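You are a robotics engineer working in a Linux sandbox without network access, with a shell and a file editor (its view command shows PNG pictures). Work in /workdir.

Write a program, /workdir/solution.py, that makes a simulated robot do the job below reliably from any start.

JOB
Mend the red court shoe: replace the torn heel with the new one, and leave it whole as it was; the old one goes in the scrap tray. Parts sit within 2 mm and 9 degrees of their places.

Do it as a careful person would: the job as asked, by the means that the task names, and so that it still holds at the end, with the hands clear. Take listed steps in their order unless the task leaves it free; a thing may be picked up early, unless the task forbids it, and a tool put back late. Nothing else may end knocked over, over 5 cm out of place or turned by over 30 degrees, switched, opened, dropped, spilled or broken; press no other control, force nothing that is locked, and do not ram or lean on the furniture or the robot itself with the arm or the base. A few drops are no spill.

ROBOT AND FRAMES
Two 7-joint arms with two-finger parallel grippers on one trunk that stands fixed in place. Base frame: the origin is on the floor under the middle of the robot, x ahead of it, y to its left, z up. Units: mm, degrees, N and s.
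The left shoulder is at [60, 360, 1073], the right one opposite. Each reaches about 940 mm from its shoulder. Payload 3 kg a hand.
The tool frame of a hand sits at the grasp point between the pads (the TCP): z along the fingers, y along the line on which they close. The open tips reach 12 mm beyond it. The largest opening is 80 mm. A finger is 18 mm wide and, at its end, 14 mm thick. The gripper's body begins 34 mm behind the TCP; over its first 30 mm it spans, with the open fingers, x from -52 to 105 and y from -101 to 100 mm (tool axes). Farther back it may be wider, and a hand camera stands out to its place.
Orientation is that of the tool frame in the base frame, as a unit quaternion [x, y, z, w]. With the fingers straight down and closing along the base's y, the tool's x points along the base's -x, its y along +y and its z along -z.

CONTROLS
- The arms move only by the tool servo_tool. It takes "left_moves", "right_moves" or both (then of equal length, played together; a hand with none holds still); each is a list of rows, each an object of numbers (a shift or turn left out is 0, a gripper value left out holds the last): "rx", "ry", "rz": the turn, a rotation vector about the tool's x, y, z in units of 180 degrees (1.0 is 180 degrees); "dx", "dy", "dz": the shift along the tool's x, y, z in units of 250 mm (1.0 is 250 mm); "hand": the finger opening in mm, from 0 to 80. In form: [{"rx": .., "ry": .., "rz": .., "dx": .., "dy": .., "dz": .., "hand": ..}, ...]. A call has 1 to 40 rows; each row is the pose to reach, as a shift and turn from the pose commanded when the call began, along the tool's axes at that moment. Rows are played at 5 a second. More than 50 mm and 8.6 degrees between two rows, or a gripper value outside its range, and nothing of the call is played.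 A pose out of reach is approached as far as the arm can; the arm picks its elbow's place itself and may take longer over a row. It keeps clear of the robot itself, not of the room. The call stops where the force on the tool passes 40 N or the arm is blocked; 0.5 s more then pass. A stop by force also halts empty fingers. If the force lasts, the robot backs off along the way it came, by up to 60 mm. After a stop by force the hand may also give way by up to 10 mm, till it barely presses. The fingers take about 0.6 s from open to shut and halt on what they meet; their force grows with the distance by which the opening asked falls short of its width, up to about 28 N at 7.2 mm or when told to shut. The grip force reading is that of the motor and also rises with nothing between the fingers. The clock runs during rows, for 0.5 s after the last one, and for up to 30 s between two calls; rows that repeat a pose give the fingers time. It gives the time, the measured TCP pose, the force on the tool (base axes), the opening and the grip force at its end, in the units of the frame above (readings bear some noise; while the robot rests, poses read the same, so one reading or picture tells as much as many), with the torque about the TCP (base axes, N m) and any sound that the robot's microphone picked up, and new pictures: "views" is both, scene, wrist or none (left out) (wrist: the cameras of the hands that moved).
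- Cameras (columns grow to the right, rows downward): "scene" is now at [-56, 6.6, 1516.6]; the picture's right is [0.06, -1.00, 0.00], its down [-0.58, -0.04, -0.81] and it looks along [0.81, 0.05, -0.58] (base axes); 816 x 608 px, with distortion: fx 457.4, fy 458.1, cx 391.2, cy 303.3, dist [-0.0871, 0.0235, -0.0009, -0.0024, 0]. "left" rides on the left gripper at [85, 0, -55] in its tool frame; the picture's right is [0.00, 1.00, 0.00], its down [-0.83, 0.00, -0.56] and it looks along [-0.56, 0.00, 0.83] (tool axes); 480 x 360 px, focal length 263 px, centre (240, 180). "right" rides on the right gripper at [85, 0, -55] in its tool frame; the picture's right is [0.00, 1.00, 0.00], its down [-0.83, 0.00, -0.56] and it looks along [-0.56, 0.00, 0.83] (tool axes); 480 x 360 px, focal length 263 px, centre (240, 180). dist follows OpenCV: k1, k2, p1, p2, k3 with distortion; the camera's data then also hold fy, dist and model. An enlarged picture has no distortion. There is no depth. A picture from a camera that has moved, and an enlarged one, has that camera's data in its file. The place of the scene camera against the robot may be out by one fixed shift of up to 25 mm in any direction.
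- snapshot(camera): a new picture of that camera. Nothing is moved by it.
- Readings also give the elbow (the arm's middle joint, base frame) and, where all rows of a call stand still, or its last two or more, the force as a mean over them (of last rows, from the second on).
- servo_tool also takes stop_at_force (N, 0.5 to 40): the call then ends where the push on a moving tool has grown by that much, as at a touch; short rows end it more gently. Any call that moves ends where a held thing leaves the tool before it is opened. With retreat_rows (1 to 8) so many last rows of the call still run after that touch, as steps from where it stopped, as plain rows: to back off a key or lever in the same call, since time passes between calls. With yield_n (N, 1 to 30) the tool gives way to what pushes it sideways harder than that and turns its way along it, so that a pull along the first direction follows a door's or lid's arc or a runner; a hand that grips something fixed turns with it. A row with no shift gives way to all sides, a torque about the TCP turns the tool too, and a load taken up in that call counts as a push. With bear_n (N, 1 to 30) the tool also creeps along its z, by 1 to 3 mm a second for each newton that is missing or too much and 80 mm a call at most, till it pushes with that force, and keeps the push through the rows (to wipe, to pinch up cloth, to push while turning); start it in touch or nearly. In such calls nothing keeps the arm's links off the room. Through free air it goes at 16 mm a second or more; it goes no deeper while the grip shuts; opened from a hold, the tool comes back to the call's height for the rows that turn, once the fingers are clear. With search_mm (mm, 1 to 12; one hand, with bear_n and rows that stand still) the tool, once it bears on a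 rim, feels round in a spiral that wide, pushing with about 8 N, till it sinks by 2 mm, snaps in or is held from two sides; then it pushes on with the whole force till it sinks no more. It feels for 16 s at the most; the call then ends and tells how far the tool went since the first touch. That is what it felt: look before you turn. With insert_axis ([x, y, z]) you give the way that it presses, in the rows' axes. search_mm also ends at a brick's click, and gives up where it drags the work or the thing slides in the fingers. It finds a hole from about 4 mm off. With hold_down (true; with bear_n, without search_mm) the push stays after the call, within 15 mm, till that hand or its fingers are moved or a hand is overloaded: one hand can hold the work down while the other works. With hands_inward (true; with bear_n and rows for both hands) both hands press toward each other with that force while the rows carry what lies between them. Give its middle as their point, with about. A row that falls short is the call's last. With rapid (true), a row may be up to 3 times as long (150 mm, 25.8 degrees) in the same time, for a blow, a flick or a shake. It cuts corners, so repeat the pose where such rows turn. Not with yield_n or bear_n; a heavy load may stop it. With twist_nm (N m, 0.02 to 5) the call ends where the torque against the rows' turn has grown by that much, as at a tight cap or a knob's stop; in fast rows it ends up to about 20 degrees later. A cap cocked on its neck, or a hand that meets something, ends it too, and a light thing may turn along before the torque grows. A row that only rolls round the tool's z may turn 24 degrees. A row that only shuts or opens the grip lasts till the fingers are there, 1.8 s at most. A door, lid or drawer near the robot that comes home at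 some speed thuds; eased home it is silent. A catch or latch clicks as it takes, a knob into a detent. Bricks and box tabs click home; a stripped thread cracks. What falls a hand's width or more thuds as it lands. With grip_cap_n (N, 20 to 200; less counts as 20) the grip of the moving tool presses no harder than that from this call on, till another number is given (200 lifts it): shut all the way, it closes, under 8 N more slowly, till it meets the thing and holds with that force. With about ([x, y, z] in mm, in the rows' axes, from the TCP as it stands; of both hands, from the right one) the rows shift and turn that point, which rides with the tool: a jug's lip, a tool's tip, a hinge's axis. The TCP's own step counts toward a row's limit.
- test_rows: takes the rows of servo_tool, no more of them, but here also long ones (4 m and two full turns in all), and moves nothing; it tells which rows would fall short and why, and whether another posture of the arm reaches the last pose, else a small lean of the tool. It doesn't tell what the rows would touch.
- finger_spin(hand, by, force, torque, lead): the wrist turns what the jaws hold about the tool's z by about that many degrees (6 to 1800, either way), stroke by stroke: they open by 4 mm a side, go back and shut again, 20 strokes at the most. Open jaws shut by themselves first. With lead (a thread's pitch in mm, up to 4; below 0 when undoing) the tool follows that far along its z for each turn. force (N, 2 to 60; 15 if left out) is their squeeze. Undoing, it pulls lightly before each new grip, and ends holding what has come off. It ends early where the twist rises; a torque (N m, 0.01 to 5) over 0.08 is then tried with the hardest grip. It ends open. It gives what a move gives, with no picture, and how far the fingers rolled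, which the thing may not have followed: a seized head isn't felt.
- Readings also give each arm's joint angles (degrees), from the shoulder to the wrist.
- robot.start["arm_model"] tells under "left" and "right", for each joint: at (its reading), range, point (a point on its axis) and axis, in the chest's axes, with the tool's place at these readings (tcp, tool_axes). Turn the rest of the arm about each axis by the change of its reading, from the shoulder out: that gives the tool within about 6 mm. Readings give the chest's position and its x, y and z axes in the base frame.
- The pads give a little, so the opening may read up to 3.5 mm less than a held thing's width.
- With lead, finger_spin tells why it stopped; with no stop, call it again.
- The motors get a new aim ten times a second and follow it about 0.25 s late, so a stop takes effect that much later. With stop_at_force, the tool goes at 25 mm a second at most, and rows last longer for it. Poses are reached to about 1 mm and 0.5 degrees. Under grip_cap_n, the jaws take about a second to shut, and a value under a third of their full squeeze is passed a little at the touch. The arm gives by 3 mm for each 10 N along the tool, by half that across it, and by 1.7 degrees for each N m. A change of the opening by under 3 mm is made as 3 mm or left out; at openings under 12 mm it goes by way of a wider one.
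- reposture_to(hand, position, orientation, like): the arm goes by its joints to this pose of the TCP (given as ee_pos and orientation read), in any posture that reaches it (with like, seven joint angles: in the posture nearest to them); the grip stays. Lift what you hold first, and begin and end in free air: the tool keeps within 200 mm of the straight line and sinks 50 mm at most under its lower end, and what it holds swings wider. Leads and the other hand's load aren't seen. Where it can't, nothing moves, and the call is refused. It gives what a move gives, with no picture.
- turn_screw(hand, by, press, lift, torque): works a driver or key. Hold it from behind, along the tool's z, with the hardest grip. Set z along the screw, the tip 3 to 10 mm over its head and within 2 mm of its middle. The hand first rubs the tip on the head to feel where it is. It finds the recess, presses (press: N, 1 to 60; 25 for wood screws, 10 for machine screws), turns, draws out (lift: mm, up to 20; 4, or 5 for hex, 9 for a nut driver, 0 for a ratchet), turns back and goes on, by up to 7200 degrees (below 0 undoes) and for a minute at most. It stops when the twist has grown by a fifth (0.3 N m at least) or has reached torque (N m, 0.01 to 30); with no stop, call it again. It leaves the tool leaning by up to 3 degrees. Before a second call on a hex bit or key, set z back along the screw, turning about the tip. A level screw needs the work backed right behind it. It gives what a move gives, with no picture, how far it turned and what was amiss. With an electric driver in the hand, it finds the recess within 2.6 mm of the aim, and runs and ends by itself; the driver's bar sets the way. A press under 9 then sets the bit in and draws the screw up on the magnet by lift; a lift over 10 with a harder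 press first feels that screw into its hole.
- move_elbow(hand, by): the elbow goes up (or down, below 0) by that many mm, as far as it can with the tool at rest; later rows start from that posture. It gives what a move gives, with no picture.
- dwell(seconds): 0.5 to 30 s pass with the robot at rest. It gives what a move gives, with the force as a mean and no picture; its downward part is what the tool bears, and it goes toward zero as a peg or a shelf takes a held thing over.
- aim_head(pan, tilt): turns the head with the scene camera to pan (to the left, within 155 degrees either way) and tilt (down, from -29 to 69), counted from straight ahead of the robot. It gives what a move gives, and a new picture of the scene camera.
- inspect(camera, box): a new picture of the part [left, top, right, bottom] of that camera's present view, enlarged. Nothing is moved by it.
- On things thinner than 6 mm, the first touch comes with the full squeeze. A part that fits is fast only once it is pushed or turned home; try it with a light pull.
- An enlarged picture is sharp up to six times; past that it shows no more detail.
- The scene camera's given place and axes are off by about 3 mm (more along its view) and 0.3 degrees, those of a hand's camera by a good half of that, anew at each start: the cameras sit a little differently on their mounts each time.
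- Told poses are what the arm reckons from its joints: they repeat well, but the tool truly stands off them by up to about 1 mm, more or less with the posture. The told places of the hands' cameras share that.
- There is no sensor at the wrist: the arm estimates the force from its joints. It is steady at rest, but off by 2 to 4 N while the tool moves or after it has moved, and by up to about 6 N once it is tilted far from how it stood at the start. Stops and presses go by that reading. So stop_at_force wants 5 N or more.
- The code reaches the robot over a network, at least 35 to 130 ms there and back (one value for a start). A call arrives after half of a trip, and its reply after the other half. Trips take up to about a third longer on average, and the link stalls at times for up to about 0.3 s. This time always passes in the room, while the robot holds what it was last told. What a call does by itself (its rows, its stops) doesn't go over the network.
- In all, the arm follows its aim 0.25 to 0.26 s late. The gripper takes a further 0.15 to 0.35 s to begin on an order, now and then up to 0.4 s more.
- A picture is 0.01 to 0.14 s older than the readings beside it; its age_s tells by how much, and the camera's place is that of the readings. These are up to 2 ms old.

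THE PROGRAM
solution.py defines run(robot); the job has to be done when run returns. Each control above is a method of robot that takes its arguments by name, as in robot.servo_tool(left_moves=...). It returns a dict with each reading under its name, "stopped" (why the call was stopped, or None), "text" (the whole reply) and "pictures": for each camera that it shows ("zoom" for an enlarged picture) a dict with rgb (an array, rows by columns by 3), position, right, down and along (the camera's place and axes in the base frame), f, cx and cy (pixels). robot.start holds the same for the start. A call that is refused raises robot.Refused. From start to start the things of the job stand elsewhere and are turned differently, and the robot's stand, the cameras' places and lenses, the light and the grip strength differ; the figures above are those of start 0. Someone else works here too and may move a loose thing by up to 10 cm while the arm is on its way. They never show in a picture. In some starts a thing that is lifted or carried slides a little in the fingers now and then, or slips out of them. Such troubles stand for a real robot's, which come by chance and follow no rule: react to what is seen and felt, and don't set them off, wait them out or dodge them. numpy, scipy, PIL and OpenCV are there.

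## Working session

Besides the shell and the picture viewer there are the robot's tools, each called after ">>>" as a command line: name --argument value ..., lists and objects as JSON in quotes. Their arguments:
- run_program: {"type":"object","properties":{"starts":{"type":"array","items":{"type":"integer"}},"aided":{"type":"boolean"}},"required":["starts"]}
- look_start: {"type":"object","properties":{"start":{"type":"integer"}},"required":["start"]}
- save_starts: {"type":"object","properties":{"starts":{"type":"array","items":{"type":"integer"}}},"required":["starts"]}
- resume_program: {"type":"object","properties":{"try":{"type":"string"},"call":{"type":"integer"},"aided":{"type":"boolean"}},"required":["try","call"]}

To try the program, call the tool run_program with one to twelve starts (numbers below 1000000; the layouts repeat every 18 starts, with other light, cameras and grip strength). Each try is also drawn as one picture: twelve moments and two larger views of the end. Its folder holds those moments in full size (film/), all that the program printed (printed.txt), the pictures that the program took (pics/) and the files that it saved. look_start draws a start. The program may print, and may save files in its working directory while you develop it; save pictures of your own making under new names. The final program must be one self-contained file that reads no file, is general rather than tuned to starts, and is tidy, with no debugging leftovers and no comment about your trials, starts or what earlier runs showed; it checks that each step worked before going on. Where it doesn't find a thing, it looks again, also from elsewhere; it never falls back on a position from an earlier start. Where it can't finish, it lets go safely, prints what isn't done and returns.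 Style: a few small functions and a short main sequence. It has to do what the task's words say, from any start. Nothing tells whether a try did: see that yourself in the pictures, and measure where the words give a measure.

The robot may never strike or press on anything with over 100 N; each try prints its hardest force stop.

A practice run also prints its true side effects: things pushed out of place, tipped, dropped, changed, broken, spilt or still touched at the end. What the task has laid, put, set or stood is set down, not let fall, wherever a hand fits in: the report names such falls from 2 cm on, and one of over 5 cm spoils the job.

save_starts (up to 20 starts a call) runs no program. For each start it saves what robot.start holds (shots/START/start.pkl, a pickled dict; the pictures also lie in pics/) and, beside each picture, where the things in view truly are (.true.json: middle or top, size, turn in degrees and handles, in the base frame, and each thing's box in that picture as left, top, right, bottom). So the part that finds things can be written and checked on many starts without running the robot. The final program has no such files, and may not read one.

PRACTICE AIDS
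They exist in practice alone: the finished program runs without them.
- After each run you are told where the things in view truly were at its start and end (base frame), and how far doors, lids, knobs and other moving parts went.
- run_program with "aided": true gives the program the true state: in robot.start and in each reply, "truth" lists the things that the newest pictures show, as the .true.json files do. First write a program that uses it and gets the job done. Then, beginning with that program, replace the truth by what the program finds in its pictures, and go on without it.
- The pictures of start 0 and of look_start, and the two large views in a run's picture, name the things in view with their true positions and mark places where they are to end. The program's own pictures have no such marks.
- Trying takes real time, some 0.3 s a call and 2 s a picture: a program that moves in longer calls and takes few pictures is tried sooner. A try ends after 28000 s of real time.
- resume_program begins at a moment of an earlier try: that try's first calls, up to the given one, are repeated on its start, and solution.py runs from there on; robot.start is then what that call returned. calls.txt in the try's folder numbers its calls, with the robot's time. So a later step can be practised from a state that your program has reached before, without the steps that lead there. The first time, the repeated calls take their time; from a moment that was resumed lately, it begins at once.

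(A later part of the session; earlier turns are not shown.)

View /workdir/runs/091_start141/film.png

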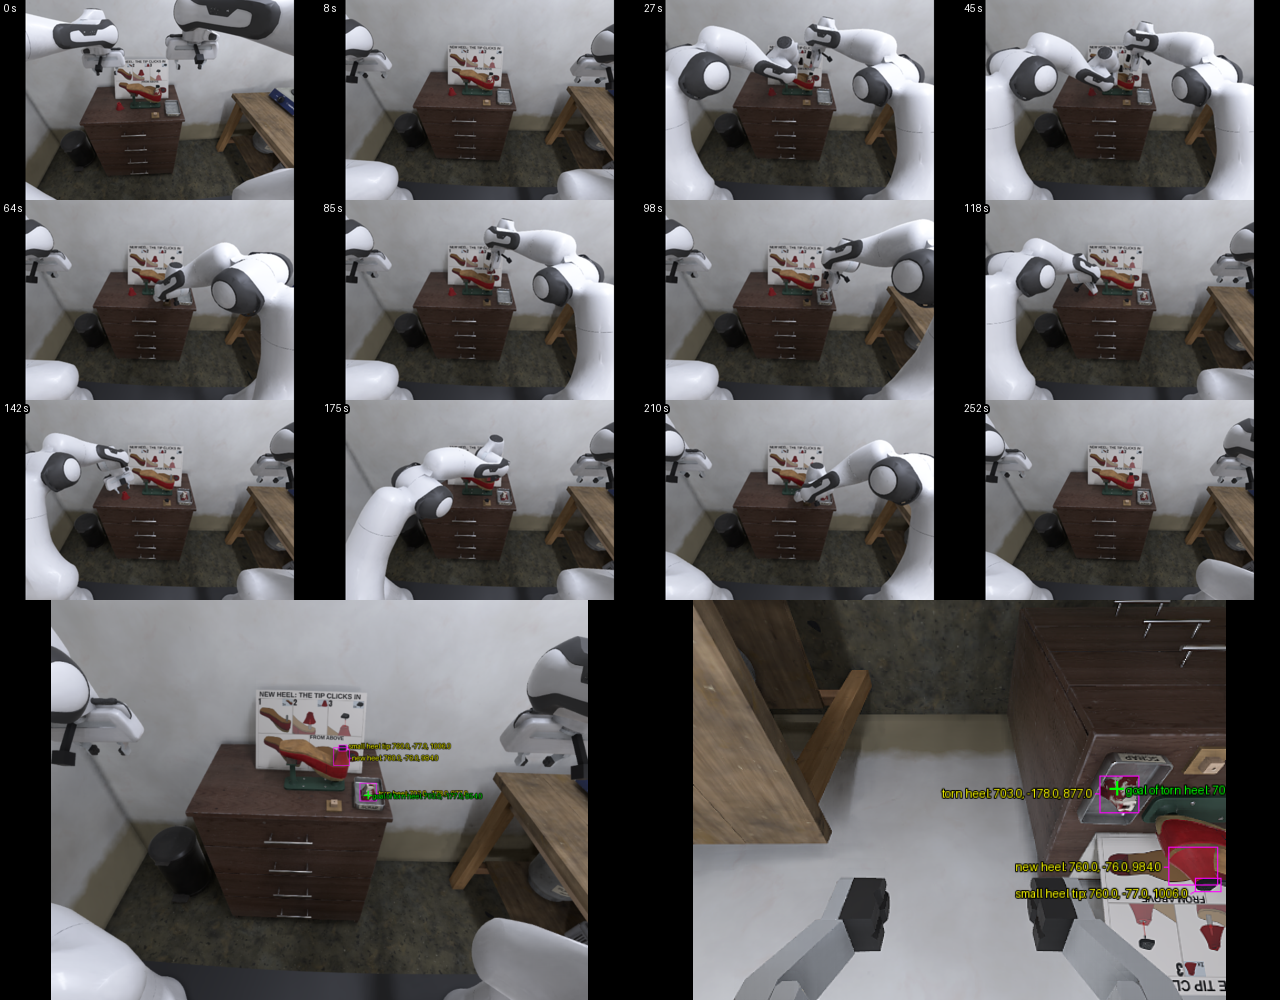

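```bash
cd /workdir; for d in runs/091_start*; do echo "== $d $(cmp -s $d/solution.py solution.py && echo same)"; cat $d/printed.txt; done; sed -n 420,1008p solution.py | head -330
```

```text
== runs/091_start130 same
Trying to pull the tip out of the heel: the heel tip slipped out of the right hand.
The shoe is mended.
== runs/091_start131 same
The shoe is mended.
== runs/091_start132 same
The shoe is mended.
== runs/091_start133 same
Trying to put the new heel over the post: the new heel is hard to get at.
The shoe is mended.
== runs/091_start134 same
The shoe is mended.
== runs/091_start135 same
The shoe is mended.
== runs/091_start136 same
The shoe is mended.
== runs/091_start137 same
Trying to put the new heel over the post: the new heel is not found where it was expected.
The shoe is mended.
== runs/091_start138 same
Trying to put the new heel over the post: the new heel is hard to get at.
The shoe is mended.
== runs/091_start139 same
Trying to put the new heel over the post: the new heel is hard to get at.
The shoe is mended.
== runs/091_start140 same
Trying to put the new heel over the post: the new heel is hard to get at.
The shoe is mended.
== runs/091_start141 same
Trying to put the new heel over the post: the new heel is hard to get at.
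The shoe is mended.
        return STRETCH - np.hypot(np.hypot(x, y) - WRIST_OFFSET, z + WRIST_HEIGHT)

    def spare_reach(self, pose):
        return min(self.stretch_left(pose), 158 - abs(self.wrist_turn(pose)[1]))

    def drawn_in(self, pose, margin=0):
        """The pose, shifted towards the shoulder till the margin is left to the arm's stretch."""
        way = self.shoulder - carry(pose, (0, 0, -WRIST_HEIGHT))
        return shifted(pose, max(0, margin - self.stretch_left(pose)) * way / norm(way))

    def line(self, start, end, step):
        """Poses from start to end, turning the way round that the wrist can go."""
        ends = []
        for pose in start, end:
            _, pitch, roll = Rotation.from_matrix((pose @ DOWN)[:3, :3]).as_euler("ZYX", degrees=True)
            ends.append(np.r_[pose[:3, 3], sum(self.wrist_turn(pose)), pitch, roll])
        way = np.abs(ends[1] - ends[0])
        count = int(max(norm(way[:3]) / step, way[3:].sum() / 7)) + 1
        return [self.drawn_in(frame(at[:3], *at[3:]) @ DOWN) for at in np.linspace(*ends, count + 1)[1:]]

    def play(self, poses, opening=None, **options):
        """Play the poses as rows; tell whether the robot stopped on the way."""
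        for first in range(0, len(poses), 36):
            rows = []
            for pose in poses[first:first + 36]:
                step = inv(self.pose) @ pose
                values = np.r_[step[:3, 3] / 250, Rotation.from_matrix(step[:3, :3]).as_rotvec() / np.pi]
                rows.append(dict(zip(("dx", "dy", "dz", "rx", "ry", "rz"), values.tolist())))
                if opening is not None:
                    rows[-1]["hand"] = opening
            if self.call("servo_tool", **{self.side + "_moves": rows + rows[-1:]}, **options)["stopped"]:
                return True
        return False

    def move(self, *goals, step=30, opening=None):
        """Go through free air; give up if that fails again and again."""
        poses = [pose for start, end in zip((self.pose,) + goals, goals) for pose in self.line(start, end, step)]
        if self.play(poses, opening) or not near(self.pose, poses[-1], 8, 5):
            self.mishaps += 1
            if self.joints[3] < 30:
                self.bend_elbow()
            raise (Setback if self.mishaps < 3 else Trouble)(f"the {self.side} arm did not reach its goal")

    def bend_elbow(self):
        """Free an arm whose elbow has gone past straight."""
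        goal = self.drawn_in(lifted(self.pose, 20), 12)
        self.call("reposture_to", hand=self.side, position=goal[:3, 3].tolist(),
                  orientation=Rotation.from_matrix(goal[:3, :3]).as_quat().tolist(),
                  like=[*self.joints[:3], 55, *self.joints[4:]])

    def rise(self, height, step=10):
        """Shift the aim straight up or down, also against a load."""
        if self.play(self.line(self.pose, lifted(self.pose, height), step)):
            raise Setback(f"the {self.side} arm was stopped")

    def feel(self, goal, force=6, step=2):
        """Go slowly towards the goal; tell whether something was met."""
        return self.play(self.line(self.pose, goal, step), stop_at_force=force)

    def fingers(self, opening):
        self.play([self.pose] * 4, opening)

    def let_go(self):
        part, self.load = self.load, None
        self.fingers(max(2 * part.width, self.width + 16))
        self.rise(HOVER, 15)

    def aim_for(self, goal):
        """The tool's pose that brings the held part to the goal."""
        return goal @ inv(self.in_hand)

    def look(self, point, size):
        """An enlarged picture from the hand's camera."""
        camera = dict(self.first_picture, position=carry(self.pose, CAMERA))
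        for axis in "right", "down", "along":
            camera[axis] = (self.pose @ inv(self.first_pose))[:3, :3] @ camera[axis]
        picture = enlarge(self.robot, self.side, camera, point, size)
        picture["position"] -= self.told_error + self.pose[:3, :3] @ self.mount_error
        return picture

    def look_past(self, point, size):
        """The same, with the fingers and their load marked as hiding the view."""
        picture = self.look(point, size)
        for side in -1, 1:
            y = side * (self.width / 2 + 7.5)
            hide(picture, self.pose, np.r_[oblong(21, 17, FINGERTIP, y=y), oblong(24, 32, -34, y=y + 7.5 * side)])
        if self.load:
            hide(picture, self.pose @ self.in_hand, 1.06 * self.load.corners)
        return picture

    def calibrate(self):
        """Measure where the hand's camera sits from its view of the open fingers."""
        self.move(self.rest, opening=80)
        picture = self.look(self.pose[:3, 3], PADS.size)
        seen, share = refine(PADS, self.pose, [picture], (3, 3, 3, 0.01, 0.01, 0.01), 7, self.pose)
        if share > 0.5:
            self.mount_error = carry(inv(self.pose), seen[:3, 3])


# ---------------------------------------------------------------- the workplace

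LEAST_ROOM, AMPLE_ROOM = 4, 14


class Workplace:
    """The two arms, and what is known of the things on the bench."""

    def __init__(self, robot):
        self.robot = robot
        self.arms = self.left, self.right = Arm(robot, "left"), Arm(robot, "right")
        self.scene_error = np.zeros(3)
        self.places = {}
        self.unconfirmed, self.missed_grasps = [], []
        self.handled = None

    @property
    def seat(self):
        return self.places[STAND]

    @property
    def bench(self):
        return self.seat[2, 3] - SEAT_HEIGHT

    def on_bench(self, along, before):
        return carry(self.seat, (along, before, -SEAT_HEIGHT))

    def holder(self):
        return next((arm for arm in self.arms if arm.load), None)

    def clearance(self, points):
        """How far the points are from the things on the bench, other than the part being handled."""
        least = np.inf
        for shape, place in self.places.items():
            for pose, low, high in shape.boxes if shape is not self.handled else ():
                local = carry(inv(place @ pose), points)
                out = np.maximum(low - local, local - high)
                least = min(least, (norm(np.maximum(out, 0), axis=1) + np.minimum(out.max(1), 0)).min())
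        return least

    def room(self, arm, pose, fingers=True):
        """The margin that an arm has at a pose, against obstacles and the end of its reach."""
        hand = carry(pose, HAND)
        room = min(arm.spare_reach(pose) + 4, arm.spare_reach(lifted(pose, 60)) + 8, hand[:, 2].min() - self.bench)
        if room < -20:
            return room
        return min(room, self.clearance(hand), self.clearance(carry(pose, FINGERS)) + 6 if fingers else np.inf)

    def raised(self, arm, pose):
        """The pose, lifted as far as the hand needs to be clear."""
        while self.clearance(carry(arm.drawn_in(pose), np.r_[HAND, FINGERS])) < LEAST_ROOM:
            pose = lifted(pose, 15)
        return pose

    def travel(self, arm, goal, opening=None):
        """Go to the goal over the lowest level that is clear."""
        points = np.r_[HAND, FINGERS, carry(arm.in_hand, arm.load.corners) if arm.load else FINGERS]
        if arm.spare_reach(goal) < -40 or self.clearance(carry(arm.drawn_in(goal), HAND)) < -5:
            raise Trouble(f"the {arm.side} hand cannot go where it is needed")
        lowest = min(arm.pose[2, 3], goal[2, 3])
        for level in np.arange(lowest, max(lowest + 1, self.seat[2, 3] + 120), 10):
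            start, end = (lifted(pose, max(0, level - pose[2, 3])) for pose in (arm.pose, goal))
            way = [carry(pose, points) for pose in [start] + arm.line(start, end, 20)]
            gaps = [min(self.clearance(there), there[:, 2].min() - self.bench) for there in way]
            if min(gaps) >= np.clip(min(gaps[0], gaps[-1]), LEAST_ROOM, AMPLE_ROOM):
                break
        arm.move(start, end, goal, opening=opening)

    def withdraw(self, but=None):
        for arm in self.arms:
            if arm is not but and not near(arm.pose, arm.rest, 10, 10):
                self.travel(arm, arm.rest)

    def overview(self, point, size):
        """Turn the head to the point and enlarge what lies around it."""
        x, y, z = point - self.robot.start["pictures"]["scene"]["position"]
        reply = self.robot.aim_head(pan=np.degrees(np.arctan2(y, x)), tilt=np.degrees(np.arctan2(-z, np.hypot(x, y))))
        picture = enlarge(self.robot, "scene", reply["pictures"]["scene"], point, size)
        picture["position"] -= self.scene_error
        return picture

    def views(self):
        """Pictures of the bench, first from the head and then from the hands, each with the stretch it shows."""
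        self.withdraw()
        for along, size in (100, 280), (-60, 170), (160, 170), (380, 200):
            yield self.overview(self.on_bench(along, 70), size), along, size
        for arm, along in (self.right, -100), (self.right, 60), (self.left, 220), (self.left, 380):
            self.withdraw(but=arm)
            self.travel(arm, grip_at(self.on_bench(along, 150) + (0, 0, 280)))
            yield arm.look_past(self.on_bench(along, 60), 150), along, 100

    def hide_known(self, picture):
        """Mask the things whose places are known, and the finds that no close look has borne out."""
        for shape, pose in self.unconfirmed:
            hide(picture, pose, shape.corners)
        for shape, place in self.places.items():
            margin = 8 if shape in (HEEL, TORN) else 0
            for pose, low, high in shape.boxes if shape not in (LEAFLET, TRAY) else ():
                hide(picture, place @ pose, list(product(*zip(np.subtract(low, margin), np.add(high, margin)))))

    def survey(self, *shapes):
        """Look for things on the bench till all are seen well; tell whether they were."""
        merits, found = {shape: 0.7 * shape.least_merit for shape in shapes}, {}
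        for picture, along, size in self.views():
            self.hide_known(picture)
            tiles = [self.on_bench(along + x, 45) for x in np.arange(-1, 1.1, 1 if size < 250 else 0.67) * size]
            for shape in shapes:
                pose, merit = match(shape, [picture], shape.ways_to_lie(tiles), 115)
                if merit > merits[shape]:
                    found[shape], merits[shape] = pose, merit
            shapes = [shape for shape in shapes if merits[shape] < 1.5 * shape.least_merit]
            if not shapes:
                break
        self.places.update(found)
        self.unconfirmed += found.items()
        return not shapes

    def search_sole(self, heel):
        """Look for a heel on the upturned shoe: fallen into the arch, or over the post."""
        arch = carry(self.seat, (40, 0, -HEEL_HEIGHT))
        groups = ON_SOLE.ways_to_lie([arch]) + [[self.seat]]
        pose = self.measure(self.right, ON_SOLE, groups, grip_at(arch + (0, 0, 110)), 30)
        if pose is not None:
            self.places[heel] = pose

    def place_of(self, shape):
        if shape not in self.places and not self.survey(shape) and shape in (HEEL, TORN):
            self.search_sole(shape)
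        if shape not in self.places:
            raise Trouble(f"the {shape.name} is not to be seen")
        return self.places[shape]

    def measure(self, arm, shape, groups, hover, radius):
        """A thing's pose from two close looks, the second from the hover pose; None if it is not seen."""
        self.withdraw(but=arm)
        asides = [self.raised(arm, lifted(hover, 20) @ frame((0, side, 0))) for side in (50, -50)]
        aside = max(asides, key=lambda pose: 9 * min(arm.spare_reach(pose), 0) - pose[2, 3])
        pictures = []
        for pose in aside, self.raised(arm, hover):
            if arm.spare_reach(pose) < -40:
                return None
            self.travel(arm, pose)
            pictures.append(arm.look_past(carry(groups[0][0], shape.middle), shape.size + radius))
        pose, merit = match(shape, pictures, groups, radius)
        return pose if merit > shape.least_merit else None

    def locate(self, arm, shape, hover):
        """Measure how a thing lies now; if it has gone, forget its place."""
        was = self.places[shape]
        groups = [[was]] + shape.ways_to_lie([np.r_[carry(was, shape.middle)[:2], self.bench]], range(0, 360, 10))
        if shape.handle:
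            groups += [[lifted(was @ frame(pitch=pitch, roll=roll), 3)] for pitch, roll in 20 * COMPASS.T]
        toppled = shape in (HEEL, TORN) and tilt_of(was) > 45 and near(was, self.seat, 100)
        pose = self.measure(arm, ON_SOLE if toppled else shape, groups, hover, 30)
        if pose is None or shape is TORN and near(pose, self.places[BLOCK], 25):
            del self.places[shape]
            raise Setback(f"the {shape.name} is not found where it was expected")
        self.places[shape], self.unconfirmed = pose, []
        return pose


# ---------------------------------------------------------------- handling

LEANS = 12, 21, 28, -10, -30, -50
ROLL = 24  # a sideways tilt of the hand, for a heel that stands in a corner
NUDGES = sorted(product((0, 1.7, -1.7, 3.4, -3.4), (0, 1.5, -1.5)), key=lambda by: np.hypot(by[0], 1.5 * by[1]))[:11]
GIVE = 1  # mm by which arm and fingers yield at most for each newton
UPRIGHT = 8  # the greatest tilt at which a part counts as standing
TRAY_FLOOR = 0, 0, 4 - TRAY_HEIGHT
SOLE_PRESS = frame((100, -4, 4), 180, roll=40) @ grip_at((0, 0, 0), lean=10)


def grip_on(part, pose, turn=0, lean=12, roll=0):
    """A grip on the part's handle, in the part's frame, as deep as what lies under it allows."""
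    heading = yaw_of(pose, 2 if UPRIGHT < tilt_of(pose) < 180 - UPRIGHT else 0)
    floor = (HEAD if part is TIP else part).lowest(pose) + 1
    grasp = frame(carry(pose, part.handle), heading + turn, roll=roll) @ grip_at((0, 0, 0), 0, lean) @ frame((0, 0, 8))
    return inv(pose) @ lifted(grasp, max(0, floor - carry(grasp, FINGERS)[:, 2].min()))


def askew(grip):
    """Zero for fingers that close square to the part's sides."""
    return 1 - np.abs(grip[:2, 1]).max()


def across(grip, low, high):
    """Whether the fingers close across the part's axis, with a lean against it between low and high."""
    return abs(grip[2, 1]) < 0.15 and low < lean_of(grip) < high


def close_on(work, arm, part, pose, grip):
    """Feel down around a part from a clear height and close the fingers on it."""
    grasp = pose @ grip
    arm.move(work.raised(arm, lifted(grasp, 35)), opening=2 * part.width)
    arm.feel(grasp)
    if near(arm.pose, grasp, 3):
        arm.fingers(0)
        if 0.55 < arm.width / part.width < 1.6:
            off_middle = carry(inv(arm.pose), grasp[:3, 3])[1]
            arm.load, arm.in_hand = part, shifted(inv(arm.pose) @ pose, (0, -off_middle, 0))
            return
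        arm.fingers(2 * part.width)
    work.missed_grasps.append(grasp)
    arm.rise(HOVER)
    raise Setback(f"the fingers did not get hold of the {part.name}")


def placings(arm, points, leans):
    """The poses in which the held part can be put on the points, with the hand at these leans."""
    return [arm.load.resting(grip_at((0, 0, 0), turn, lean) @ arm.in_hand, point)
            for point, turn, lean in product(points, ALL_ROUND, leans)]


def best_goal(work, arm, goals, merit=lambda goal: 0):
    """The goal for the held part that is best by the room for the hand, its merit and its nearness."""
    worths = []
    for goal in goals:
        aim = arm.aim_for(goal)
        room = min(work.room(arm, aim), AMPLE_ROOM)
        worths.append(room + merit(goal) - sum(apart(arm.pose, aim)) / 150 if room > 0 else -np.inf)
    if max(worths, default=-np.inf) == -np.inf:
        raise Trouble(f"there is no room to put the {arm.load.name} down")
    return goals[np.argmax(worths)]


def set_down(work, arm, goal):
    """Carry the held part to the goal, lower it till it stands, and let it go."""
    work.places[arm.load] = goal
    work.travel(arm, lifted(arm.aim_for(goal), 30))
    if not arm.feel(lifted(arm.aim_for(goal), -15)):
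        raise Setback(f"nothing bears the {arm.load.name}")
```

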